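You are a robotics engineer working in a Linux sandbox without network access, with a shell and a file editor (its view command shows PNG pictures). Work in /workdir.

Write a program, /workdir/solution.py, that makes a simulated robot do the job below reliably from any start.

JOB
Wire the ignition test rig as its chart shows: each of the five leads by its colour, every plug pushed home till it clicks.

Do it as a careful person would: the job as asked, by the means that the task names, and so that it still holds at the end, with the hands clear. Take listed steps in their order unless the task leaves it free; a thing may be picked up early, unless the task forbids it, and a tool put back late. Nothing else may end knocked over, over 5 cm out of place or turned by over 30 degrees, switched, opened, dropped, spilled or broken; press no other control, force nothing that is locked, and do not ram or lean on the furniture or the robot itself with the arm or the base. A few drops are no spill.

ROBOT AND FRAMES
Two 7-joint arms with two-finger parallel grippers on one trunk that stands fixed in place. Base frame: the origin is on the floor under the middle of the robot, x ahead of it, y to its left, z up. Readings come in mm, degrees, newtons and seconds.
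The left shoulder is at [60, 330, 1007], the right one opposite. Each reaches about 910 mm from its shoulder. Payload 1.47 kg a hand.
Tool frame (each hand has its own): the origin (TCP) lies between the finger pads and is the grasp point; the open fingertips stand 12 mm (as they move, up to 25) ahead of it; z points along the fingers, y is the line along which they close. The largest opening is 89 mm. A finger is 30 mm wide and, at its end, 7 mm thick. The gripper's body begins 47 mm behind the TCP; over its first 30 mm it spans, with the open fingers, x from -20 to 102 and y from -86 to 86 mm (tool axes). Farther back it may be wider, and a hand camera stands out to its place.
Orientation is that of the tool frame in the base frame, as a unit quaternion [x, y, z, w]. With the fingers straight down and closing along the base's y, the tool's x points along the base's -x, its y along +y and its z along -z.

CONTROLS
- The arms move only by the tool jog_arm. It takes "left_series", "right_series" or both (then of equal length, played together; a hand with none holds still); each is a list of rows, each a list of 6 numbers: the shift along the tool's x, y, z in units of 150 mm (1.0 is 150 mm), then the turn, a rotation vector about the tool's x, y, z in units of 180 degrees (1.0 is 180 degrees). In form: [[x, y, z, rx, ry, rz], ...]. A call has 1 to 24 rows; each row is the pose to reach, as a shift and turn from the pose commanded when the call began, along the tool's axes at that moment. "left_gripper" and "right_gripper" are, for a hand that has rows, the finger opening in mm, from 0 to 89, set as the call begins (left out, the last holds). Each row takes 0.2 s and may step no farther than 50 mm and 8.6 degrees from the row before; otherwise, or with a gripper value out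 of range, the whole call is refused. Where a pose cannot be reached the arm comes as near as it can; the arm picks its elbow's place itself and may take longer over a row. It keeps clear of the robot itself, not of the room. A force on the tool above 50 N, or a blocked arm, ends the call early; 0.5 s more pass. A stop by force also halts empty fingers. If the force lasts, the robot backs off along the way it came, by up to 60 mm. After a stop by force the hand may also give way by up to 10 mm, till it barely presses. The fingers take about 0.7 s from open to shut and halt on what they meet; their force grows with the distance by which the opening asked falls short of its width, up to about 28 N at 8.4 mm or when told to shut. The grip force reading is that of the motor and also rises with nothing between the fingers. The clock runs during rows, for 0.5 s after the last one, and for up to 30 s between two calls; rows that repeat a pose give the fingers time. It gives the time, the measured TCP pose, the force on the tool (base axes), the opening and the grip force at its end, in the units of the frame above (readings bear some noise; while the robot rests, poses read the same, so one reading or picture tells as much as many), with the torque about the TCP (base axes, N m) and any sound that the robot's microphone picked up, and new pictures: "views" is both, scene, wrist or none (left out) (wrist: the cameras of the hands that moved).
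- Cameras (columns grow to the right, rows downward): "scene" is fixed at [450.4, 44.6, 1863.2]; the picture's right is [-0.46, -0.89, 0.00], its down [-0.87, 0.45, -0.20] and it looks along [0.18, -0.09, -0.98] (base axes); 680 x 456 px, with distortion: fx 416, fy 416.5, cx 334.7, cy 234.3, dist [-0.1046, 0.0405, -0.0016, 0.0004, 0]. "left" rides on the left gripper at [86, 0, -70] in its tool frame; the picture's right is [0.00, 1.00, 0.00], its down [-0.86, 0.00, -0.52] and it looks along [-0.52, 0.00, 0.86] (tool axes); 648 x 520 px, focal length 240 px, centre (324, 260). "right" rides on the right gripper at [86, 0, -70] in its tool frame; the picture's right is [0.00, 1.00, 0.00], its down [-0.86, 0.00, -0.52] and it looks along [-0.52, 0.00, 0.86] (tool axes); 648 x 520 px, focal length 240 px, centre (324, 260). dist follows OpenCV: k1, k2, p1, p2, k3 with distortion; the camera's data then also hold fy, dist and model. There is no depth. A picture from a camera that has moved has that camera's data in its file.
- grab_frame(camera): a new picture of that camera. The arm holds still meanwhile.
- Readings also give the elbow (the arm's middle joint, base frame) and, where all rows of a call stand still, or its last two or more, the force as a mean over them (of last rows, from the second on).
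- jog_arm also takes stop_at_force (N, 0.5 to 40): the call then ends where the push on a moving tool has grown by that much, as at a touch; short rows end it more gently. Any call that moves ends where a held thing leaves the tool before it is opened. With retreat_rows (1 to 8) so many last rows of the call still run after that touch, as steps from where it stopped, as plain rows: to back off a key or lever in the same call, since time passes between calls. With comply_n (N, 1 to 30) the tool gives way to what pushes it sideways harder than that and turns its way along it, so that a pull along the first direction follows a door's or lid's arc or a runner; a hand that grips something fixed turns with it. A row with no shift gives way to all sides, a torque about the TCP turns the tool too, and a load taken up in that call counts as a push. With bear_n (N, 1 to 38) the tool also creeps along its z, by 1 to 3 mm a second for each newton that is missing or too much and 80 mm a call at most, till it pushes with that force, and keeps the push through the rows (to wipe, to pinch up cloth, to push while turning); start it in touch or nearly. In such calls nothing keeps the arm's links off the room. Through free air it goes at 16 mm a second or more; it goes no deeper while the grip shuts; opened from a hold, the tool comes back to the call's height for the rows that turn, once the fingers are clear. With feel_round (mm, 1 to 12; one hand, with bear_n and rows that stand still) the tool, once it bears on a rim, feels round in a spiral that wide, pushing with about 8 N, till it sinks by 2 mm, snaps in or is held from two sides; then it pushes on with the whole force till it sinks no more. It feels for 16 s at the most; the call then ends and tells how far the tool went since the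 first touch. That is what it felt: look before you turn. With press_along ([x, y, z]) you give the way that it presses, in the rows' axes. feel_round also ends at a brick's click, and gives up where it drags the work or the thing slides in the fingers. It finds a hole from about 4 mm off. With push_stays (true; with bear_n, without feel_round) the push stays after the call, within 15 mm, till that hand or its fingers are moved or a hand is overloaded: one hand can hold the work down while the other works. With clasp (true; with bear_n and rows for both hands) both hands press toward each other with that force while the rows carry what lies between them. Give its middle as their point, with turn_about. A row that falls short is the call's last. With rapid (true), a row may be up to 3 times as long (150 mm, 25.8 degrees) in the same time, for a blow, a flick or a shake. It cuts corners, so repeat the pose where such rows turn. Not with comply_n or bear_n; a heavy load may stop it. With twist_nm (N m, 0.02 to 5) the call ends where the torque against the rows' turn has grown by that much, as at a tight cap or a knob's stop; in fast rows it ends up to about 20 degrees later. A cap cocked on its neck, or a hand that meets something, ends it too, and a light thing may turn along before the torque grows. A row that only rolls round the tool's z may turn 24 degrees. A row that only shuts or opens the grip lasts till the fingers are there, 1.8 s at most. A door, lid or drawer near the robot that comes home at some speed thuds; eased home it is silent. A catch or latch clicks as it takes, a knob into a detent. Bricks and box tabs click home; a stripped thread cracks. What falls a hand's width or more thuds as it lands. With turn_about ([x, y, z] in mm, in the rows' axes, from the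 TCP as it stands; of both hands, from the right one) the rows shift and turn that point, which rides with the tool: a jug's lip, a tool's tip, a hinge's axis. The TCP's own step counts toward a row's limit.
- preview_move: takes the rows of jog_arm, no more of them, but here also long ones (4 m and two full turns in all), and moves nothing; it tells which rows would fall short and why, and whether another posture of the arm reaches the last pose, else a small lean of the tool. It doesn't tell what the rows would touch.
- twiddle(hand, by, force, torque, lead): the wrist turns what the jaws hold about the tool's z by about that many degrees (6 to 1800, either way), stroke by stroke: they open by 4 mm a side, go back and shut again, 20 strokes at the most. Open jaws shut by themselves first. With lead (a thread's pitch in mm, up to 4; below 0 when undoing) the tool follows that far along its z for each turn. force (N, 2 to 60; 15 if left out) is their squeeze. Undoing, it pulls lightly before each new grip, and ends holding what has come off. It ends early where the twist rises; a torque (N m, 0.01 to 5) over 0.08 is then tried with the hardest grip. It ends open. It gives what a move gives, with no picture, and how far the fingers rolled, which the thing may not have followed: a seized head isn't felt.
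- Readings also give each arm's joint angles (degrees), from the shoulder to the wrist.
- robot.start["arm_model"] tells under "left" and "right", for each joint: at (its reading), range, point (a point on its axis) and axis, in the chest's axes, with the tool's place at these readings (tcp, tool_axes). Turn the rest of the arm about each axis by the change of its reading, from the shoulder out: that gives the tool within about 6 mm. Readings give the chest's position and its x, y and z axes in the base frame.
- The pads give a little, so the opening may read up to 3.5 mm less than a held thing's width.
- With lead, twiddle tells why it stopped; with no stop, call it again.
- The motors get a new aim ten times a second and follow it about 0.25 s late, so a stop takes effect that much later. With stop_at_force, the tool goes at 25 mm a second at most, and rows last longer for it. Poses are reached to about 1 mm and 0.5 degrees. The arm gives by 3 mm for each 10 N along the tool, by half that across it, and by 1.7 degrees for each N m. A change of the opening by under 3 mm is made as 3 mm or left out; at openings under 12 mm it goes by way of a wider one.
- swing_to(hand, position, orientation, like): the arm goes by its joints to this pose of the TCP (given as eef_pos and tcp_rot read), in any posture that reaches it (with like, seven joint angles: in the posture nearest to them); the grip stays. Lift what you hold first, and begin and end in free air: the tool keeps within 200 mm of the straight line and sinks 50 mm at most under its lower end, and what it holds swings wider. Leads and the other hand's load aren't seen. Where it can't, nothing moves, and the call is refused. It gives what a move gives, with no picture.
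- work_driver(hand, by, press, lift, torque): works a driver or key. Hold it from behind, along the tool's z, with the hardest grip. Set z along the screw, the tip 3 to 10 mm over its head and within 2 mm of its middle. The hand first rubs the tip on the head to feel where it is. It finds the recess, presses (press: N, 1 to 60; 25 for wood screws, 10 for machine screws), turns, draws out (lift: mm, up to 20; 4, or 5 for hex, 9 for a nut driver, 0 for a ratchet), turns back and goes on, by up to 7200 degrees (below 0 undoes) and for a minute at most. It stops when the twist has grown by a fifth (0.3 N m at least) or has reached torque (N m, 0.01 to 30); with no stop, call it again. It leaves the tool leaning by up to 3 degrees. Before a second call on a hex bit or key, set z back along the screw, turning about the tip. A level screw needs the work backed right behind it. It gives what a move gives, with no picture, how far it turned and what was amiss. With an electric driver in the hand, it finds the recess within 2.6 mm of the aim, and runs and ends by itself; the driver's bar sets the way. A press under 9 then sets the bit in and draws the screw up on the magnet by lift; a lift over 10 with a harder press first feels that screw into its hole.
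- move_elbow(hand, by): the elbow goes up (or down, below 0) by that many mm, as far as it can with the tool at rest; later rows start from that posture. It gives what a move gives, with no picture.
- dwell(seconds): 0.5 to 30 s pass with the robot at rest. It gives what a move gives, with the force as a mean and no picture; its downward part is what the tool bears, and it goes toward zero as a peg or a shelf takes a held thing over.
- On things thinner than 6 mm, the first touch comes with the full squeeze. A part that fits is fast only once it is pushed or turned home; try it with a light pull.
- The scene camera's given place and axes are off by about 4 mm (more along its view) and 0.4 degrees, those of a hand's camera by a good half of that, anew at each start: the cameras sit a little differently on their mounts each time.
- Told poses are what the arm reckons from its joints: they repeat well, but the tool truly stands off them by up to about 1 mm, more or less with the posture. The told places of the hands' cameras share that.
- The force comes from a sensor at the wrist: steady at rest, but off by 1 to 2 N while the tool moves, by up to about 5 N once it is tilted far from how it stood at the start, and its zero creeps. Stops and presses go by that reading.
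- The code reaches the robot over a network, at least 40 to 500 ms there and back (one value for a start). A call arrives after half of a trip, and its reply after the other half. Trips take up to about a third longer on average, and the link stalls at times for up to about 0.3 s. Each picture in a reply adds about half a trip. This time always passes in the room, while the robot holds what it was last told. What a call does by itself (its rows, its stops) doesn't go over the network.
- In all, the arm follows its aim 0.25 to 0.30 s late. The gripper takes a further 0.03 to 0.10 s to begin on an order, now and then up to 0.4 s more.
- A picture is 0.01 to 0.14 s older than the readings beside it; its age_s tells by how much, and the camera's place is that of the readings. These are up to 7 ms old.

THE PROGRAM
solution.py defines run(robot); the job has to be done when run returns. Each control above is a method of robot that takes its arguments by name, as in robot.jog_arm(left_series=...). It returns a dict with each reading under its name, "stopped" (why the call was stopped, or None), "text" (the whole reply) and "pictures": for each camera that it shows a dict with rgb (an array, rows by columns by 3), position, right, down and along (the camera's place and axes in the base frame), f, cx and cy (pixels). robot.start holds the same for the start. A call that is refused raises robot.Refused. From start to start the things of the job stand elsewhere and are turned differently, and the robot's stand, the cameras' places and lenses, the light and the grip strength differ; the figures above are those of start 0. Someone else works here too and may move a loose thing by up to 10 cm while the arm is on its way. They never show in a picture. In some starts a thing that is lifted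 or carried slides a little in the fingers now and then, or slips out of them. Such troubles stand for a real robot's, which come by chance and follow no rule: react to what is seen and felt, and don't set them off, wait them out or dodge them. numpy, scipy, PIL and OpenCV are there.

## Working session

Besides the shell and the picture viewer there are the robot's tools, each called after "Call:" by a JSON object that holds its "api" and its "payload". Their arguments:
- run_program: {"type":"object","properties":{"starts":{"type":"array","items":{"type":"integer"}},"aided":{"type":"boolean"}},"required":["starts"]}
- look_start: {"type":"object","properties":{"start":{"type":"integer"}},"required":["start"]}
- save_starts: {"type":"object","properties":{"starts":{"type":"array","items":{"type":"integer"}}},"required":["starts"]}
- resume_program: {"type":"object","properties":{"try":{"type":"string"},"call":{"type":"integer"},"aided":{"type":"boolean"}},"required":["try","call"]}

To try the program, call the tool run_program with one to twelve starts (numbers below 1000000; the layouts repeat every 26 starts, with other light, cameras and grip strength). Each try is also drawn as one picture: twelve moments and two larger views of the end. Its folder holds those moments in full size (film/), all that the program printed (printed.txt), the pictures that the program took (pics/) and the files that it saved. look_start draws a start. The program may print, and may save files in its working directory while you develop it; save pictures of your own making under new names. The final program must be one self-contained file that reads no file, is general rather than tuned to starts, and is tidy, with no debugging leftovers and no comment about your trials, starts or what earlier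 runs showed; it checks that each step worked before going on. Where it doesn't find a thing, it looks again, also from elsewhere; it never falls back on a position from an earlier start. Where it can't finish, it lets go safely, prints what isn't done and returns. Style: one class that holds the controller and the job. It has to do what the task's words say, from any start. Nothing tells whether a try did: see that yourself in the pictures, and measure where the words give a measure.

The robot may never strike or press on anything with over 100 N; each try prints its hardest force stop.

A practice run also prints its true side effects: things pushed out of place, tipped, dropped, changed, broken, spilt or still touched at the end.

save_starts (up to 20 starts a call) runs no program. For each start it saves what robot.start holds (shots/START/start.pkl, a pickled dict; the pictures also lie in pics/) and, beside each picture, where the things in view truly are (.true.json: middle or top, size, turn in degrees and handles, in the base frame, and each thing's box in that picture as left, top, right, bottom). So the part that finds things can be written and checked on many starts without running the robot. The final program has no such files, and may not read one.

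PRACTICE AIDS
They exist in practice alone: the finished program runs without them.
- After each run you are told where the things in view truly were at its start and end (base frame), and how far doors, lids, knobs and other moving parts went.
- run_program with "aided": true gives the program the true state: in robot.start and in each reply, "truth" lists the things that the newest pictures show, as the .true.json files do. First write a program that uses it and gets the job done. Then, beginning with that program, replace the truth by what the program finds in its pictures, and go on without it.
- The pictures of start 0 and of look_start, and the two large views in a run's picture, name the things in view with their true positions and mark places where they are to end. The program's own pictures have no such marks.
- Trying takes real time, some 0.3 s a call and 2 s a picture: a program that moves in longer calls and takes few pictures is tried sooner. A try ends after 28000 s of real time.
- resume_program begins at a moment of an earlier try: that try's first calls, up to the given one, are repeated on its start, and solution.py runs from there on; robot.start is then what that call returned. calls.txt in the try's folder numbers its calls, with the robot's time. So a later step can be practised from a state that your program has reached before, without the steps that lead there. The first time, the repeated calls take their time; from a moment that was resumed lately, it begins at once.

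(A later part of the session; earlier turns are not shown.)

```bash
cd /workdir && ls && cat mk.sh && cat src/a_head.py && cat src/b_geom.py
```

```text
ba0.py
ba1.py
base.py
cal.pkl
crop.py
ih1.py
ih2.py
inh.py
lay.py
layouts.pkl
m0.py
m1.py
m2.py
m3.py
mk.sh
mk_collect.py
pics
reach.py
rig0.py
runs
see.py
shots
solution.py
src
start0
summ.py
t1.py
t2.py
t3.py
t4.py
t5.py
t6.py
truth0.pkl
tv1.py
v
#!/bin/sh
cd /workdir
if [ "$1" = final ]; then cat src/a_head.py src/b_geom.py src/c_job.py > solution.py; else cat src/a_head.py src/b_geom.py src/c_job.py src/z_dev.py > solution.py; fi
python3 -c "import ast,sys;ast.parse(open('solution.py').read())" && python3 -m pyflakes solution.py 2>/dev/null | head; wc -l solution.py
"""Wire the ignition test rig as its chart shows.

Lengths are in mm, angles in degrees, forces in newtons. Once the rig is found, all places are
in its frame: x is 0 at the socket face and grows into the rig, y is 0 at the middle of the
socket row and grows to the left, z is 0 on the bench. A pose is (x, y, z, yaw, pitch, roll).
"""
from collections import Counter
from itertools import combinations, product
from types import SimpleNamespace

import cv2
import numpy as np
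from scipy import ndimage, optimize
from scipy.spatial.transform import Rotation

# The robot.
SIDES = {"left": 1, "right": -1}
SHOULDER = np.array([60.0, 330.0, 1007.0])
ARM_SPAN, WRIST_BACK, WRIST_OFFSET = 648.8, 247.0, 76.0
ELBOW_OUT = [-60.0, 55.0, 100.0, 115.0, -55.0, 90.0, -130.0]
FINGER_TIP = 25.2
FINGER_HALF_WIDTH, FINGER_THICKNESS = 15.0, 7.5
# A finger and its links, from the tip upward: (how far out from the pad, tool z).
FINGER_OUTLINE = [(7.5, 25.2), (10.5, 13), (14.5, 13), (15.5, -10), (17.5, -20), (39.5, -35),
                  (48.5, -45), (53.5, -47)]
HAND_BODY = np.array([[-20, -50, -50], [102, 50, -50]], float)

# The rig: its sockets from left to right, and boxes (lowest and highest corner) round its parts.
SOCKET_Y = np.array([307.0, 215.0, 142.0, 102.0, 62.0, -16.0, -80.0, -171.0, -263.0, -307.0])
SOCKET_Z = 36.9
RIG_BOXES = np.array([[[-9, -347, 0], [150, 359, 4]],
                      [[0, -331, 0], [55, 344, 68]],
                      [[50, -347, 0], [320, 359, 135]]], float)

# A plug, along its axis from the middle of the barrel toward the pin.
PLUG_RADIUS = 6.5
BARREL_END, PIN_TIP, SLEEVE_END = 15.0, 29.0, -25.0
GRIP_POINT = -6.0

# Ways to stand over a lying plug: (lean about its axis, finger opening, cost).
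STANCES = [(0, 24, 0.0), (0, 19, 0.7), (5, 19, 1.5), (-5, 19, 1.5), (10, 19, 3.0), (-10, 19, 3.0),
           (14, 18, 7.0), (-14, 18, 7.0)]
CARRY_X, CARRY_Z = -115.0, 76.0

# The leads' hues against the bench, as log(red / green) and log(yellow / blue).
HUES = {"red": (1.05, 0.42), "yellow": (0.02, 0.8), "green": (-0.72, 0.02), "blue": (-0.5, -1.0)}
COLOURS = [*HUES, "black"]
DARKEST_CHANNEL = {"red": 1, "yellow": 2, "green": 0, "blue": 0, "black": 0}
# How much red, green and blue the chart's inks take from its paper.
INKS = {"red": (0.1, 0.8, 0.8), "yellow": (0.0, 0.1, 0.75), "green": (0.75, 0.3, 0.7),
        "blue": (0.75, 0.55, 0.05), "black": (0.8, 0.8, 0.8)}

# The part of the room that is searched for the bench (lowest and highest x and y).
SEARCH_AREA = np.array([[-380.0, -600.0], [120.0, 600.0]])


def turned(yaw, pitch=0.0, roll=0.0):
    """Tool axes: fingers down and camera toward the robot at zero; roll is about the yaw line."""
    turn = Rotation.from_euler("ZXY", [yaw, roll, -pitch], degrees=True)
    return turn.as_matrix() @ np.diag([-1.0, 1.0, -1.0])


def heading(yaw, pitch=0.0):
    yaw, pitch = np.radians(yaw), np.radians(pitch)
    return np.array([np.cos(yaw) * np.cos(pitch), np.sin(yaw) * np.cos(pitch), np.sin(pitch)])


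def corners(box):
    return np.array(list(product(*np.transpose(box))), float)


def wrap(angle):
    return (angle + 180.0) % 360.0 - 180.0


def distance(first, second):
    """How far two places lie apart, seen from above."""
    return float(np.hypot(first[0] - second[0], first[1] - second[1]))


def mirrored(pose):
    """That pose for the left hand and its mirror image for the right one."""
    return {hand: [np.multiply(pose, (1, side, 1, side, 1, side))] for hand, side in SIDES.items()}


def holding(held, middle, yaw, roll=0.0, pitch=0.0):
    """The pose that puts a plug's middle, which lies at `held` in the tool, at that place."""
    return np.array([*(middle - turned(yaw, pitch, roll) @ held), yaw, pitch, roll])


def advanced(pose, by):
    """The pose moved along its fingers."""
    return pose + np.pad(turned(*pose[3:])[:, 2] * by, (0, 3))


def placed(points, pose):
    """Where points of the tool are at that pose."""
    return pose[:3] + points @ turned(*pose[3:]).T


def in_steps(pose, path, step):
    """The poses along a path, no farther apart than the robot takes them."""
    poses = []
    for goal in map(np.array, path):
        change = goal - pose
        turn = np.abs(change[3:]) @ (1.0, 1.5, 1.5)
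        count = max(int(np.ceil(max(np.linalg.norm(change[:3]) / step, turn / 8.3) - 1e-6)), 1)
        poses += [pose + change * k / count for k in range(1, count + 1)]
        pose = goal
    return poses


def as_row(start, pose):
    back = turned(*start[3:]).T
    turn = Rotation.from_matrix(back @ turned(*pose[3:])).as_rotvec() / np.pi
    return [*(back @ (pose[:3] - start[:3]) / 150.0).tolist(), *turn.tolist()]


def finger_points(opening, side):
    """Points on one finger's outer edges, in the tool's frame."""
    out, z = np.vstack([np.linspace(a, b, 4) for a, b in zip(FINGER_OUTLINE, FINGER_OUTLINE[1:])]).T
    out, z = np.append(0.0, out), np.append(FINGER_TIP, z)
    return np.vstack([np.column_stack([np.full_like(z, x), side * (opening / 2 + out), z])
                      for x in (-FINGER_HALF_WIDTH, 0.0, FINGER_HALF_WIDTH)])


def hand_points(opening):
    return np.vstack([finger_points(opening, 1), finger_points(opening, -1), corners(HAND_BODY)])


def seated_box(socket):
    """The box round a plug that sits in that socket."""
    y, reach = SOCKET_Y[socket], PLUG_RADIUS + 0.5
    return np.array([[SLEEVE_END - BARREL_END - 5, y - reach, SOCKET_Z - reach],
                     [0, y + reach, SOCKET_Z + reach]])


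def room(points, boxes):
    """The least distance from any of the points to any of the boxes."""
    outside = np.maximum(boxes[:, None, 0] - points, points - boxes[:, None, 1])
    return float(np.linalg.norm(np.maximum(outside, 0), axis=-1).min())


def dragged(plug, length, path):
    """How a plug comes to lie when the other end of its lead is led along that path."""
    middle, yaw = plug.middle.copy(), plug.yaw
    for pose in in_steps(path[0], path, 20.0):
        reach = np.sqrt(max(length ** 2 - pose[2] ** 2, 0.0))
        away = middle[:2] - pose[:2]
        if np.hypot(*away) > reach:
            middle[:2] = pose[:2] + away * reach / np.hypot(*away)
            if distance(middle, plug.middle) > 25:
                yaw = np.degrees(np.arctan2(away[1], away[0]))
    return SimpleNamespace(middle=middle, yaw=yaw)


def ramp(value, low, high):
    return np.clip((value - low) / (high - low), 0.0, 1.0)


def project(view, points):
    local = (points - view.position) @ view.axes.T
    return local[..., :2] / np.maximum(local[..., 2:], 1e-3) * view.f + view.centre


def rays(view, pixels):
    flat = (pixels - view.centre) / view.f
    return np.concatenate([flat, np.ones_like(flat[..., :1])], axis=-1) @ view.axes


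def on_level(view, pixels, height):
    """The points at that height which these pixels show."""
    ray = rays(view, np.asarray(pixels, float))
    return view.position + ray * (height - view.position[2]) / ray[..., 2:]


def sample(view, image, points):
    """The image's values at a grid of points."""
    pixels = project(view, points).astype(np.float32)
    return cv2.remap(image, pixels[..., 0], pixels[..., 1], cv2.INTER_LINEAR)


def grid(first, second):
    return np.meshgrid(first, second, indexing="ij")


def find_dots(rgb):
    """Pixel places of the small dark spots that stand alone on a lighter ground."""
    grey = rgb.astype(np.float32).mean(axis=2)
    strength = np.zeros_like(grey)
    for sigma in (1.0, 1.5, 2.2, 3.2):
        smooth = cv2.GaussianBlur(np.log(grey + 8), (0, 0), sigma)
        xx, yy = cv2.Sobel(smooth, -1, 2, 0, ksize=1), cv2.Sobel(smooth, -1, 0, 2, ksize=1)
        xy = cv2.Sobel(smooth, -1, 1, 1, ksize=3) / 4
        strength = np.maximum(strength, ((xx + yy) / 2 - np.hypot((xx - yy) / 2, xy)) * sigma ** 2)
    peaks = (strength == ndimage.maximum_filter(strength, 7)) & (strength > 0.03)
    dots = []
    for row, column in np.argwhere(peaks[7:-7, 7:-7]):
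        patch = grey[row:row + 15, column:column + 15]
        ground = np.median(patch)
        depth = np.maximum(0.7 * ground + 0.3 * patch[6:9, 6:9].min() - patch, 0)
        labels = ndimage.label(depth > 0)[0]
        spot = labels == labels[7, 7]
        if labels[7, 7] and ground > 45 and spot.sum() == spot[1:-1, 1:-1].sum():
            down, across = ndimage.center_of_mass(depth * spot)
            dots.append((column + across, row + down))
    return np.array(dots).reshape(-1, 2)


def match_socket_row(view, dots):
    """The level row of sockets that explains most dots: (count, x, y, z, yaw)."""
    if len(dots) < 2:
        return (0,)
    empty = np.ones(view.rgb.shape[:2], np.uint8)
    empty[dots[:, 1].round().astype(int), dots[:, 0].round().astype(int)] = 0
    near = ramp(cv2.distanceTransform(empty, cv2.DIST_L2, 5), 3.5, 1.0).astype(np.float32)
    ray = rays(view, dots)
    ray = ray[ray[:, 2] < -0.1]
    ray = ray[np.argsort(ray[:, 1] / ray[:, 2])] if len(ray) else ray
    ray = ray / -ray[:, 2:]
    first, second = np.triu_indices(len(ray), 1)
    span = ray[first] - ray[second]
    keep = np.abs(span[:, 0]) < span[:, 1]
    first, span = first[keep], span[keep]
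    length = np.linalg.norm(span, axis=1, keepdims=True)
    best = (0,)
    for left, right in combinations(SOCKET_Y, 2):
        drop = (left - right) / length
        keep = (drop[:, 0] > 40) & (np.linalg.norm(ray[first] * drop, axis=1) < 1000)
        if left - right < 150 or not keep.any():
            continue
        along = (span / length)[keep]
        middle = view.position + (ray[first] * drop)[keep] - left * along
        counts = sample(view, near, middle[:, None] + SOCKET_Y[:, None] * along[:, None]).sum(axis=1)
        k = counts.argmax()
        best = max(best, (counts[k], *middle[k], np.degrees(np.arctan2(-along[k, 0], along[k, 1]))))
    return best


def remounted(view, mount):
    """The view with its camera shifted and turned a little, in its own axes."""
    axes = Rotation.from_rotvec(np.radians(mount[3:])).as_matrix() @ view.axes
    return SimpleNamespace(**{**vars(view), "position": view.position + mount[:3] @ view.axes, "axes": axes})


def read_terminals(rgb):
    """The colours of the chart's ten terminals, which it draws spaced like the sockets."""
    picture = cv2.blur(rgb, (1, 3)).astype(np.float32) + 6
    ink = 1 - picture / cv2.morphologyEx(picture, cv2.MORPH_CLOSE, np.ones((1, 11)))
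    stroke = cv2.dilate(ink.max(axis=2), np.ones((1, 3)))
    rows = []
    for scale in np.arange(0.2, 0.7, 0.004):
        offsets = np.round((SOCKET_Y - SOCKET_Y[-1]) * scale).astype(int)
        room = stroke.shape[1] - offsets[0]
        weakest = np.min([stroke[:, offset:offset + room] for offset in offsets], axis=0)
        rows += [(weakest[row, column], row, column + offsets)
                 for row, column in enumerate(weakest.argmax(axis=1)) if weakest[row, column] > 0.2]
    inks = np.array([INKS[colour] for colour in COLOURS])
    inks /= np.linalg.norm(inks, axis=1, keepdims=True)
    readings = Counter()
    for _, row, columns in rows:
        tones = [ink[row, max(column - 2, 0):column + 3].sum(axis=0) for column in columns]
        colours = tuple(COLOURS[k] for k in np.argmax(tones @ inks.T, axis=1))
        if all(colours.count(colour) == 2 for colour in COLOURS):
            readings[colours] += 1
    return readings


def top_view(view, area, cell, height=3.0):
    """The picture as seen straight down from the same place, to scale at that height."""
    x, y = grid(np.arange(*area[:, 0], cell), np.arange(*area[:, 1], cell))
    points = np.dstack([x, y, np.full_like(x, height)])
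    return SimpleNamespace(
        position=view.position, axes=np.array([[0.0, 1, 0], [1, 0, 0], [0, 0, -1]]),
        f=(view.position[2] - height) / cell, cell=cell, points=points,
        centre=(view.position[:2] - points[0, 0, :2])[::-1] / cell,
        rgb=sample(view, view.rgb, points),
        seen=sample(view, np.ones(view.rgb.shape[:2], np.float32), points) > 0.999)


def hide(top, points):
    """Mark what lies behind the convex body with these corners as not seen."""
    outline = cv2.convexHull(np.clip(project(top, points), -2e4, 2e4).round().astype(np.int32))
    top.seen &= cv2.fillConvexPoly(np.zeros(top.seen.shape, np.uint8), outline, 1) == 0


def separate_colours(top):
    """Add to a top view how much each pixel shows of each lead's colour, from 0 to 1."""
    red, green, blue = np.log(top.rgb.astype(np.float32) + 6).transpose(2, 0, 1)
    redness, yellowness = red - green, (red + green) / 2 - blue
    if top.seen.any():
        redness -= np.median(redness[top.seen])
        yellowness -= np.median(yellowness[top.seen])
    nearest = ndimage.distance_transform_edt(~top.seen, return_distances=False, return_indices=True)
    ground = cv2.medianBlur(top.rgb[..., 0][tuple(nearest)], int(22 / top.cell) * 2 + 1)
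    dark = np.log(ground.astype(np.float32) + 6) - red
    strength = np.hypot(redness, yellowness)
    maps = {"black": ramp(dark - 2 * yellowness, 0.65, 1.15) * ramp(strength, 0.65, 0.5)}
    for colour, (a, b) in HUES.items():
        share = (redness * a + yellowness * b - 1.2 * np.abs(redness * b - yellowness * a)) / (a * a + b * b)
        maps[colour] = ramp(share - 0.6 * dark * (colour == "yellow"), 0.22, 0.62)
    top.maps = {colour: (part * top.seen).astype(np.float32) for colour, part in maps.items()}
    top.plain = top.seen & (cv2.blur(strength, (3, 3)) < 0.14)


def plug_plane(view, middle, axis, along, across):
    """Points in the plane through a plug's axis that faces the camera, and how far a disc of
    unit radius on that axis reaches along it in that plane."""
    sight = (middle - view.position) / np.linalg.norm(middle - view.position)
    sideways = np.cross(axis, sight)
    sine = max(np.linalg.norm(sideways), 0.3)
    points = middle + along[..., None] * axis + across[..., None] * sideways / sine
    return points, abs(axis @ sight) / sine


def plug_match(top, colour, middle, axis):
    """How well the colour fills a plug's outline and leaves its surround bare (1 at best)."""
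    along, across = grid(np.arange(-27, 26.5, 1.0), np.arange(-10.5, 11, 1.0))
    points, slant = plug_plane(top, middle, axis, along, across)
    end = BARREL_END + slant * np.sqrt(np.maximum(PLUG_RADIUS ** 2 - across ** 2, 0))
    barrel = ramp(np.abs(across), PLUG_RADIUS + 0.5, PLUG_RADIUS - 0.5) * ramp(end - np.abs(along), -0.5, 0.5)
    sleeve = ramp(np.abs(across), 3.7, 2.7) * (along < 0)
    inside = np.maximum(barrel, sleeve)
    return float((sample(top, top.maps[colour], points) * (2 * inside - 1)).sum() / inside.sum())


def climb(score, start, steps, rounds):
    """Raise a score by trying each value up and down, with ever shorter steps."""
    best, steps = np.array(start, float), np.diag(np.array(steps, float))
    top = score(best)
    for _ in range(rounds):
        for _ in range(6):
            before = top
            for step in (*steps, *-steps):
                value = score(best + step)
                if value > top:
                    best, top = best + step, value
            if top == before:
                break
        steps = steps / 2
    return best, top


def fit_lying_plug(top, colour, x, y):
    """The plug of that colour which lies on the bench about there."""
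    def score(place):
        return plug_match(top, colour, np.array([*place[:2], PLUG_RADIUS]), heading(place[2]))

    yaw = max(range(0, 180, 20), key=lambda angle: score((x, y, angle)))
    fits = [climb(score, (x, y, angle), (2.4, 2.4, 8), 2) for angle in (yaw, yaw - 180)]
    place, quality = climb(score, max(fits, key=lambda fit: fit[1])[0], (0.6, 0.6, 2), 2)
    return SimpleNamespace(colour=colour, middle=np.array([*place[:2], PLUG_RADIUS]), yaw=place[2],
                           quality=quality, doubt=abs(fits[0][1] - fits[1][1]) < 0.03, top=top)


def find_lying_plugs(top, colour):
    """All likely plugs of one colour in a top view."""
    bulk = cv2.GaussianBlur(top.maps[colour], (0, 0), 5 / top.cell)
    peaks = np.argwhere((bulk == ndimage.maximum_filter(bulk, int(20 / top.cell))) & (bulk > 0.45))
    peaks = sorted(map(tuple, peaks), key=lambda peak: -bulk[peak])[:4]
    plugs = [fit_lying_plug(top, colour, *on_level(top, peak[::-1], PLUG_RADIUS)[:2]) for peak in peaks]
    return [plug for plug in plugs if plug.quality > 0.4]


def clutter(top, colour, middle, yaw, along, across):
    """How much of a patch beside a plug's axis is covered by leads of other colours, in square mm."""
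    along, across = grid(np.arange(*along, 1.0), np.arange(*across, 1.0))
    points = middle + along[..., None] * heading(yaw) + across[..., None] * heading(yaw + 90)
    others = [sample(top, part, points) for name, part in top.maps.items() if name != colour]
    return float(ramp(np.max(others, axis=0), 0.2, 0.7).sum())


def clutter_beside(plug):
    """How much lead lies where the fingers come down on either side of a plug."""
    along = (GRIP_POINT - FINGER_HALF_WIDTH - 1, GRIP_POINT + FINGER_HALF_WIDTH + 2)
    return [clutter(plug.top, None, plug.middle, plug.yaw, along, across) for across in ((9.5, 20), (-19.5, -9))]


def bench_area(tops):
    """The lowest and highest x and y of the bare wood in these top views."""
    points = []
    for top in tops:
        wood = ndimage.binary_opening(ndimage.binary_closing(top.plain, np.ones((7, 7))), np.ones((15, 15)))
        labels, count = ndimage.label(wood)
        if count:
            points.append(top.points[labels == 1 + np.bincount(labels[wood] - 1).argmax(), :2])
    return np.percentile(np.vstack(points), [0.1, 99.9], axis=0) if points else SEARCH_AREA


def sight_held_plug(view, colour, held):
    """Two points on the lines of sight to a held plug's front edge and to the end of its sleeve.

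    The view is in the tool's frame, and the plug is sought near the place `held`.
    """
    along, across = grid(np.arange(-48, 44, 0.2), np.arange(-6, 6.1, 0.2))
    points = np.dstack([held[0] - along, across, np.full_like(along, held[2])])
    dark = -sample(view, view.rgb[..., DARKEST_CHANNEL[colour]].astype(np.float32), points)
    along, middle = along[:, 0], 30

    columns = np.r_[middle - 18:middle - 7, middle + 8:middle + 19]
    rows = np.flatnonzero((along > 8) & (along < 36))
    arc = rows[:, None] - np.round(0.019 * (columns - middle) ** 2).astype(int)
    steps = sum(dark[arc - k, columns] - dark[arc + k, columns] for k in (2, 4, 6)).mean(axis=1) / 3
    front = along[rows[steps.argmax()]]

    rises = (dark[:, 2:] - dark[:, :-2]) / (np.ptp(dark[:, 5:-5], axis=1, keepdims=True) + 6)
    rises = np.pad(rises, ((0, 0), (21, 21)))
    centres = np.arange(-12, 13) + middle + 20
    widths = np.array([(rises[:, centres - half] - rises[:, centres + half]).max(axis=1) for half in range(25)])
    ahead = np.arange(-22, 31)
    halves = np.round(np.interp(ahead * 0.2, (-1.2, 0.6, 6.0), (1.7, 2.45, 3.2)) / 0.2).astype(int)
    rows = np.flatnonzero((along > max(front - 58, -43)) & (along < front - 36))
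    fits = widths[halves, rows[:, None] + ahead].mean(axis=1) / 2
    rear = along[rows[fits.argmax()]]
    return held - np.outer((front, rear), (1, 0, 0)), steps.max(), fits.max()
```

```bash
cd /workdir && cat src/c_job.py
```

```text
class RigWirer:
    """Finds the rig, reads its chart and plugs in the leads, one plug at a time."""

    def __init__(self, robot):
        self.robot = robot
        self.readings = dict(robot.start)
        self.heard = []
        self.rig_yaw = 0.0
        self.origin = {hand: np.zeros(3) for hand in SIDES}
        self.mount = {hand: np.zeros(6) for hand in SIDES}
        self.wrist_yaw = {hand: 0.0 for hand in SIDES}
        self.bench = None
        self.chart = ()
        self.seated = set()
        self.lengths = {}
        self.tops = []
        self.setbacks = []

    # Moving and looking.

    def rig_axes(self):
        return Rotation.from_euler("z", self.rig_yaw, degrees=True).as_matrix()

    def pose(self, hand):
        place = (self.readings[f"{hand}_eef_pos"] - self.origin[hand]) @ self.rig_axes()
        axes = self.rig_axes().T @ Rotation.from_quat(self.readings[f"{hand}_tcp_rot"]).as_matrix()
        yaw, roll, dip = Rotation.from_matrix(axes @ turned(0).T).as_euler("ZXY", degrees=True)
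        return np.array([*place, self.wrist_yaw[hand] + wrap(yaw - self.wrist_yaw[hand]), -dip, roll])

    def note(self, reply):
        self.readings.update(reply)
        self.heard += [sound for line in reply["text"].splitlines() if "heard" in line
                       for sound in ("snap", "pop") if sound in line]

    def move(self, paths, grip=None, step=45.0, **options):
        """Lead hands along their paths, and tell whether they got to the end."""
        while True:
            paths = {hand: in_steps(self.pose(hand), path, step) for hand, path in paths.items()}
            count = min(max(map(len, paths.values())), 21)
            goals, call = {}, dict(options)
            for hand, poses in paths.items():
                rows = (poses[:count] + [poses[:count][-1]] * 24)[:count + 2]
                call[f"{hand}_series"] = [as_row(self.pose(hand), pose) for pose in rows]
                if grip is not None:
                    call[f"{hand}_gripper"] = float(grip)
                goals[hand] = rows[-1]
            reply = self.robot.jog_arm(**call)
            self.note(reply)
            self.wrist_yaw.update({hand: goal[3] for hand, goal in goals.items()})
            if reply["stopped"] or any(np.abs(self.pose(hand) - goal).max() > 5 for hand, goal in goals.items()):
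                return False
            paths = {hand: poses[count:] for hand, poses in paths.items() if poses[count:]}
            if not paths:
                return True

    def shift(self, hand, by, **options):
        return self.move({hand: [self.pose(hand) + np.pad(by, (0, 3))]}, **options)

    def set_grip(self, hand, opening):
        self.move({hand: [self.pose(hand)]}, grip=opening)

    def view(self, hand):
        picture = self.robot.grab_frame(camera=hand)["pictures"][hand]
        view = SimpleNamespace(
            hand=hand, rgb=np.ascontiguousarray(picture["rgb"], np.uint8), f=picture["f"],
            centre=np.array([picture["cx"], picture["cy"]]) - 0.5,
            position=(picture["position"] - self.origin[hand]) @ self.rig_axes(),
            axes=np.array([picture[name] for name in ("right", "down", "along")]) @ self.rig_axes())
        return remounted(view, self.mount[hand])

    def look_from(self, pose, grip=None):
        """Both hands' views, from that pose and its mirror image."""
        self.move(mirrored(pose), grip=grip)
        return [self.view(hand) for hand in SIDES]

    def from_shoulder(self, hand, place):
        return self.origin[hand] + self.rig_axes() @ place - SHOULDER * (1, SIDES[hand], 1)

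    def reaches(self, hand, pose):
        axis = self.rig_axes() @ turned(*pose[3:])[:, 2]
        wrist = self.from_shoulder(hand, pose[:3]) - WRIST_BACK * axis
        along = wrist @ axis
        return np.hypot(along, np.linalg.norm(wrist - along * axis) - WRIST_OFFSET) < ARM_SPAN - 12

    def wrist_turn(self, hand, place, yaw):
        """That yaw, counted the way round that this wrist can turn."""
        x, y, _ = self.from_shoulder(hand, place)
        least = np.degrees(np.arctan2(y, x)) - self.rig_yaw - 28 * SIDES[hand]
        return least + (yaw - least) % (360 * SIDES[hand])

    def parked(self, hand):
        place = (np.array([400.0, 420.0 * SIDES[hand], 1000.0]) - self.origin[hand]) @ self.rig_axes()
        return np.array([*place, 10.0 * SIDES[hand], 0.0, 0.0])

    def spread_elbows(self):
        """Bring both arms into the posture that leaves the wrists the most room to turn."""
        for hand, side in SIDES.items():
            for y in (260.0, 360.0):
                try:
                    self.note(self.robot.swing_to(hand=hand, position=[440.0, side * y, 1030.0],
                                                  orientation=[0.0, 1.0, 0.0, 0.0], like=ELBOW_OUT))
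                except self.robot.Refused:
                    continue
                self.wrist_yaw[hand] = 0.0
                break

    # Finding the rig and reading its chart.

    def find_rig(self):
        for pose in ((480, 170, 930, 0, 25, 0), (440, 250, 970, 0, 30, 0), (500, 130, 900, 0, 20, 0),
                     (400, 170, 930, 0, 30, 0)):
            count, *row = max(match_socket_row(view, find_dots(view.rgb)) for view in self.look_from(pose, 89))
            if count > 6:
                self.origin = {hand: np.array(row[:3]) - (0, 0, SOCKET_Z) for hand in SIDES}
                self.rig_yaw = row[3]
                return True
        return False

    def calibrate(self):
        """Fit the rig's place and the cameras' seats to close views of the sockets."""
        views = []
        for pose in ((-150, 170, 190, 0, 20, 0), (-75, 215, 100, 8, 22, 0), (-120, 150, 115, 40, 0, 0),
                     (-100, 230, 105, 85, 0, 0), (-130, 190, 130, 5, 0, 0)):
            views += self.look_from(pose)
        dots = [np.vstack([find_dots(view.rgb), (-99, -99)]) for view in views]
        spread = np.array([20, 20, 20, 2] + 2 * [0.6, 0.6, 0.6, 1.5, 1.5, 2, 0.25, 0.25, 0.25])

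        def of_hand(fit, hand):
            return fit[4:13] if hand == "left" else fit[13:]

        def expected(fit, view):
            own = of_hand(fit, view.hand)
            sockets = fit[:3] + own[:3] + (0, 0, SOCKET_Z) + SOCKET_Y[:, None] * heading(fit[3] + 90)
            return project(remounted(view, own[3:]), sockets)

        def misfit(fit, pairs):
            errors = [(expected(fit, view)[sockets] - pixels).ravel() / 0.3 for view, sockets, pixels in pairs]
            return np.concatenate([*errors, fit / spread])

        fit = np.zeros(len(spread))
        for tolerance in (9, 5, 2.5, 1.5):
            pairs = []
            for view, found in zip(views, dots):
                apart = np.linalg.norm(expected(fit, view)[:, None] - found, axis=2)
                sockets = np.flatnonzero(apart.min(axis=1) < tolerance)
                pairs.append((view, sockets, found[apart[sockets].argmin(axis=1)]))
            fit = optimize.least_squares(misfit, fit, loss="soft_l1", args=(pairs,)).x
        self.fit = (fit, [len(p[1]) for p in pairs], np.sqrt(np.mean(misfit(fit, pairs)[:-22] ** 2)) * 0.3)
        if any(sum(len(sockets) for view, sockets, _ in pairs if view.hand == hand) < 10 for hand in SIDES):
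            return False
        for hand in SIDES:
            self.origin[hand] = self.origin[hand] + self.rig_axes() @ (fit[:3] + of_hand(fit, hand)[:3])
            self.mount[hand] = of_hand(fit, hand)[3:]
        self.rig_yaw += fit[3]
        return True

    def read_chart(self):
        votes = Counter()
        for pose in ((-80, 130, 360, 0, 55, 0), (-120, 160, 340, 0, 60, 0), (-60, 130, 330, 0, 62, 0)):
            for view in self.look_from(pose):
                votes += read_terminals(view.rgb)
            for colours, count in votes.most_common(1):
                if count >= 6 and count > 0.7 * sum(votes.values()):
                    self.chart = colours
                    return True
        return False

    # Finding the loose plugs.

    def obstacles(self, *sockets):
        return np.array([*RIG_BOXES, *map(seated_box, self.seated.union(sockets))])

    def map_bench(self, hand, area, cell):
        """What that hand's camera shows of an area of the bench."""
        top = top_view(self.view(hand), area, cell)
        for box in self.obstacles():
            hide(top, corners(box))
        for side in SIDES.values():
            finger = finger_points(self.readings[f"{hand}_opening"], side)
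            hide(top, placed(finger[finger[:, 2] > -21], self.pose(hand)))
        separate_colours(top)
        return top

    def free_sockets(self, colour):
        return [socket for socket, name in enumerate(self.chart) if name == colour and socket not in self.seated]

    def survey(self, pose):
        """The loose plugs that the two cameras see from that pose."""
        self.move(mirrored(pose), grip=24)
        if self.bench is None:
            self.bench = bench_area([self.map_bench(hand, SEARCH_AREA, 2.0) for hand in SIDES])
            self.bench[1, 0] = SEARCH_AREA[1, 0]
        self.tops = [self.map_bench(hand, np.clip(self.bench, (-999, low), (999, high)), 1.25)
                     for hand, low, high in (("left", -90, 999), ("right", -999, 90))]
        plugs = []
        for colour in COLOURS:
            found = []
            for plug in sorted((plug for top in self.tops for plug in find_lying_plugs(top, colour)),
                               key=lambda plug: -plug.quality):
                if all(distance(plug.middle, other.middle) > 14 for other in found):
                    found.append(plug)
            found = found[:len(self.free_sockets(colour))]
            for plug in found:
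                plug.partner = next((other for other in found if other is not plug), None)
            if len(found) == 2 and found[1].quality > 0.55:
                self.lengths[colour] = max(self.lengths.get(colour, 0), distance(found[0].middle, found[1].middle))
            plugs += found
        return plugs

    # Choosing the next step.

    def grasp(self, hand, plug, boxes):
        """The best way for that hand to take a lying plug, or None."""
        yaw = self.wrist_turn(hand, plug.middle, plug.yaw)
        for lean, opening, cost in STANCES:
            lowest = (opening / 2 + FINGER_THICKNESS) * abs(np.sin(np.radians(lean)))
            held = np.array([GRIP_POINT, 0.0, FINGER_TIP - (PLUG_RADIUS - lowest) / np.cos(np.radians(lean))])
            pose = holding(held, plug.middle, yaw, lean)
            if self.reaches(hand, pose) and room(placed(hand_points(opening), pose), boxes) > 2:
                return SimpleNamespace(hand=hand, pose=pose, held=held, opening=opening,
                                       cost=cost + abs(yaw) / 120)
        return None

    def hardship(self, plug, boxes):
        """What it costs to take a plug with the better hand."""
        grasps = [self.grasp(hand, plug, boxes) for hand in SIDES]
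        return min([grasp.cost for grasp in grasps if grasp] + [25.0])

    def roll_for(self, hand, socket):
        """The least roll about the plug with which that hand reaches a socket, or None."""
        middle = np.array([-BARREL_END, SOCKET_Y[socket], SOCKET_Z])
        rolls = (-SIDES[hand] * angle for angle in (0, 10, 20, 30))
        held = np.array([GRIP_POINT, 0.0, FINGER_TIP - PLUG_RADIUS])
        return next((roll for roll in rolls if self.reaches(hand, holding(held, middle, 0, roll))), None)

    def clear_spot(self, hand, colour, near):
        """A place on the bench near that one, free of other leads, where both hands get at a plug."""
        def cost(middle):
            top = self.tops[0 if middle[1] > 0 else 1]
            covered = clutter(top, colour, middle, 0, (-40, 35), (-26, 27))
            return distance(middle, near) + 1.5 * min(covered, 100) + 0.3 * covered

        spots = [np.array([x, y, PLUG_RADIUS]) for x in np.arange(self.bench[0, 0] + 70, -85, 15.0)
                 for y in np.arange(self.bench[0, 1] + 90, self.bench[1, 1] - 90, 15.0)]
        spots = [spot for spot in spots if self.reaches(hand, np.array([*spot[:2], 30, 0, 0, 0]))]
        return min(sorted(spots, key=lambda spot: distance(spot, near))[:250], key=cost)

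    def tow_path(self, grasp, plug):
        """A way for the hand that draws the lead's other plug out from the rig."""
        far, height = plug.partner.middle, 160.0
        reach = np.sqrt(max(self.lengths.get(plug.colour, 450.0) - 20, 250) ** 2 - height ** 2)
        sine = min(215 / reach, 0.9)
        way = np.array([-sine, np.sign(plug.middle[1] - far[1]) * np.sqrt(1 - sine ** 2)])
        yaw = grasp.pose[3] + wrap(np.degrees(np.arctan2(way[1], way[0])) - grasp.pose[3])
        return [np.array([*(far[:2] + way * span), height, yaw, 0, 0])
                for span in (reach - 15, reach + max(far[0] - CARRY_X, 30) / sine)]

    def plans(self, plugs):
        """Every way to bring a loose plug to its socket, or nearer to it, with its cost."""
        boxes = self.obstacles()
        hardships = [self.hardship(plug, boxes) for plug in plugs]
        for plug in plugs:
            sockets = self.free_sockets(plug.colour)
            if plug.partner:
                socket = sockets[0 if plug.middle[1] > plug.partner.middle[1] else 1]
            else:
                socket = min(sockets, key=lambda socket: abs(SOCKET_Y[socket] - plug.middle[1]))
            after = self.obstacles(socket)
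            cost = sum(self.hardship(other, after) - before for other, before in zip(plugs, hardships)
                       if other.colour != plug.colour and other.middle[0] > -130)
            cost += -0.03 * max(other.middle[0] for other in (plug, plug.partner) if other)
            cost += 4.0 * (len(sockets) == 2) + 6.0 * (len(sockets) == 2 and not plug.partner)
            cost += 3.0 * sum(ramp(part, 10, 50) for part in clutter_beside(plug)) + 20 * max(0.62 - plug.quality, 0)
            cost += 4.0 * sum(distance(plug.middle, place) < 25 for place in self.setbacks)
            for hand in SIDES:
                grasp = self.grasp(hand, plug, boxes)
                if grasp is None:
                    continue
                roll = self.roll_for(hand, socket)
                own = cost + grasp.cost + (5.0 if roll is None else abs(roll) / 30)
                for tow in [[]] + ([self.tow_path(grasp, plug)] if plug.partner else []):
                    later = 0.0
                    if plug.partner:
                        front = np.array([CARRY_X, SOCKET_Y[socket], CARRY_Z, 0, 0, 0])
                        length = self.lengths.get(plug.colour, 450.0)
                        left = dragged(plug.partner, length, [grasp.pose, *tow, front, front + (80, 0, 0, 0, 0, 0)])
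                        left.middle[0] += 8
                        later = self.hardship(left, after)
                    if all(self.reaches(hand, pose) for pose in tow):
                        yield SimpleNamespace(plug=plug, hand=hand, socket=socket, roll=roll, tow=tow,
                                              cost=own + later + 4.0 * bool(tow))

    # Handling a plug.

    def hover(self, hand, plug):
        """Look at a plug from just above it; gives it as it lies now, with the way to take it."""
        for _ in range(3):
            grasp = self.grasp(hand, plug, self.obstacles())
            if grasp is None:
                break
            other = next(name for name in SIDES if name != hand)
            above = advanced(grasp.pose, -78)
            if not self.move({hand: [advanced(above, -40), above], other: [self.parked(other)]}, grasp.opening):
                break
            area = np.clip(plug.middle[:2] + np.array([[-75.0], [75.0]]), *self.bench)
            seen = fit_lying_plug(self.map_bench(hand, area, 0.8), plug.colour, *plug.middle[:2])
            if seen.quality < 0.45:
                break
            if distance(seen.middle, plug.middle) < 8 and abs(wrap(seen.yaw - plug.yaw)) < 20:
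                return seen, self.grasp(hand, seen, self.obstacles())
            plug = seen
        return plug, None

    def comb(self, grasp):
        """Sweep leads that lie across a plug off its front end with the open fingers."""
        level = advanced(grasp.pose, -5.5)
        along = np.pad(heading(level[3]), (0, 3))
        behind, ahead = level - 42 * along, level + 32 * along
        if min(room(placed(hand_points(grasp.opening), pose), self.obstacles()) for pose in (behind, ahead)) > 1:
            self.move({grasp.hand: [advanced(behind, -30)]})
            self.move({grasp.hand: [behind, ahead, level]}, step=5, stop_at_force=4)
            self.move({grasp.hand: [advanced(self.pose(grasp.hand), -70)]})

    def pick_up(self, hand, plug):
        """Take a lying plug; gives where its middle is in the tool, or None."""
        plug, grasp = self.hover(hand, plug)
        if grasp and min(clutter_beside(plug)) > 12:
            self.comb(grasp)
            plug, grasp = self.hover(hand, plug)
        if grasp is None:
            return None
        crowded = max(clutter_beside(plug)) > 12 and grasp.pose[5] == 0
        self.move({hand: [advanced(grasp.pose, -20)]}, grasp.opening)
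        depths = (-7, -6, -5, -4) if crowded else np.arange(-4, 3.1, 1.0)
        touched = not self.move({hand: [advanced(grasp.pose, depth) for depth in depths]}, step=4, stop_at_force=2.5)
        gap = self.pose(hand)[2] - grasp.pose[2]
        if gap < 5.5:
            self.move({hand: [advanced(self.pose(hand), -0.4 * touched)]})
            held = grasp.held + (0, 0, 0.4 * touched + (0 if touched and gap < 2 else gap))
            self.set_grip(hand, 0)
            if abs(self.readings[f"{hand}_opening"] - 2 * PLUG_RADIUS) < 1.2:
                return held
        self.let_go(hand, grasp.opening)
        return None

    def let_go(self, hand, opening=22):
        self.set_grip(hand, opening)
        pose = self.pose(hand)
        self.move({hand: [advanced(pose, min(pose[2] - 125, 0))]})

    def has_plug(self, hand):
        return self.readings[f"{hand}_opening"] > PLUG_RADIUS

    def carry(self, hand, path):
        """Lead a held plug along a path, no farther than its lead lets it go."""
        return self.move({hand: path}, step=25, stop_at_force=6) and self.has_plug(hand)

    def put_down(self, hand, held, colour, near):
        spot = self.clear_spot(hand, colour, near)
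        pose = holding(held, spot, 0)
        if not self.carry(hand, [advanced(pose, PLUG_RADIUS - CARRY_Z), advanced(pose, -8)]):
            pose = self.pose(hand)
            pose[2] = held[2] + PLUG_RADIUS
        if self.has_plug(hand):
            self.move({hand: [advanced(pose, depth) for depth in range(-6, 4)]}, step=5, stop_at_force=3)
        self.let_go(hand)

    def push_home(self, hand, held, socket, roll):
        """Push the held plug into a socket, and tell whether it clicked."""
        def at(depth):
            return holding(held, np.array([depth - PIN_TIP, SOCKET_Y[socket], SOCKET_Z]), 0, roll)

        def depth():
            return placed(held, self.pose(hand))[0] + PIN_TIP

        self.heard.clear()
        for attempt in range(2):
            if not self.has_plug(hand):
                break
            self.move({hand: [at(-8)]}, step=8)
            self.move({hand: [at(-6)]})
            self.view(hand)
            self.move({hand: [at(12)]}, step=1.5, stop_at_force=8)
            if "snap" not in self.heard and (attempt or depth() < 4):
                self.move({hand: [self.pose(hand)]}, bear_n=10, feel_round=5, press_along=[-1, 0, 0])
            if self.has_plug(hand):
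                self.shift(hand, (max(22 - depth(), 8), 0, 0), step=1.5, stop_at_force=22)
            if "snap" in self.heard:
                return True
            self.heard.clear()
            self.shift(hand, (-depth() - 8, 0, 0), step=4)
        return False

    def carry_out(self, plan):
        hand, socket, colour = plan.hand, plan.socket, plan.plug.colour
        held = self.pick_up(hand, plan.plug)
        if held is None:
            self.setbacks.append(plan.plug.middle)
            return
        front = np.array([CARRY_X, SOCKET_Y[socket], CARRY_Z])
        lifted = advanced(self.pose(hand), PLUG_RADIUS - CARRY_Z)
        lifted[:3] -= 12 * heading(lifted[3])
        path = [advanced(self.pose(hand), -15), lifted, *plan.tow]
        if plan.roll is not None:
            ready = np.array([-PIN_TIP - 20, SOCKET_Y[socket], SOCKET_Z + 6])
            path += [holding(held, front, 0, plan.roll), holding(held, ready, 0, plan.roll)]
        if self.carry(hand, path) and plan.roll is not None:
            if self.push_home(hand, held, socket, plan.roll):
                self.let_go(hand)
                self.seated.add(socket)
                return
            self.carry(hand, [holding(held, front, 0, plan.roll)])
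        if self.has_plug(hand):
            self.put_down(hand, held, colour, front - (25, 0, 0))
        else:
            self.let_go(hand)

    # The job.

    def wire(self):
        stations = ((-150, 190, 240, 5, 0, 0), (-190, 260, 200, 5, 0, 0), (-110, 130, 200, 5, 0, 0))
        idle = 0
        for _ in range(30):
            if len(self.seated) == len(self.chart) or idle == len(stations):
                break
            plan = min(self.plans(self.survey(stations[idle])), key=lambda plan: plan.cost, default=None)
            idle = 0 if plan else idle + 1
            if plan:
                self.carry_out(plan)

    def do_job(self):
        self.spread_elbows()
        if not (self.find_rig() and self.calibrate()):
            print("Not done: the rig's sockets were not found, so no lead is plugged in.")
        elif not self.read_chart():
            print("Not done: the chart could not be read, so no lead is plugged in.")
        else:
            self.wire()
            for socket, colour in enumerate(self.chart):
                if socket not in self.seated:
                    print(f"Not done: no {colour} plug is home in socket {socket + 1} from the left.")
        self.move({hand: [self.parked(hand)] for hand in SIDES})


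def run(robot):
    RigWirer(robot).do_job()
```

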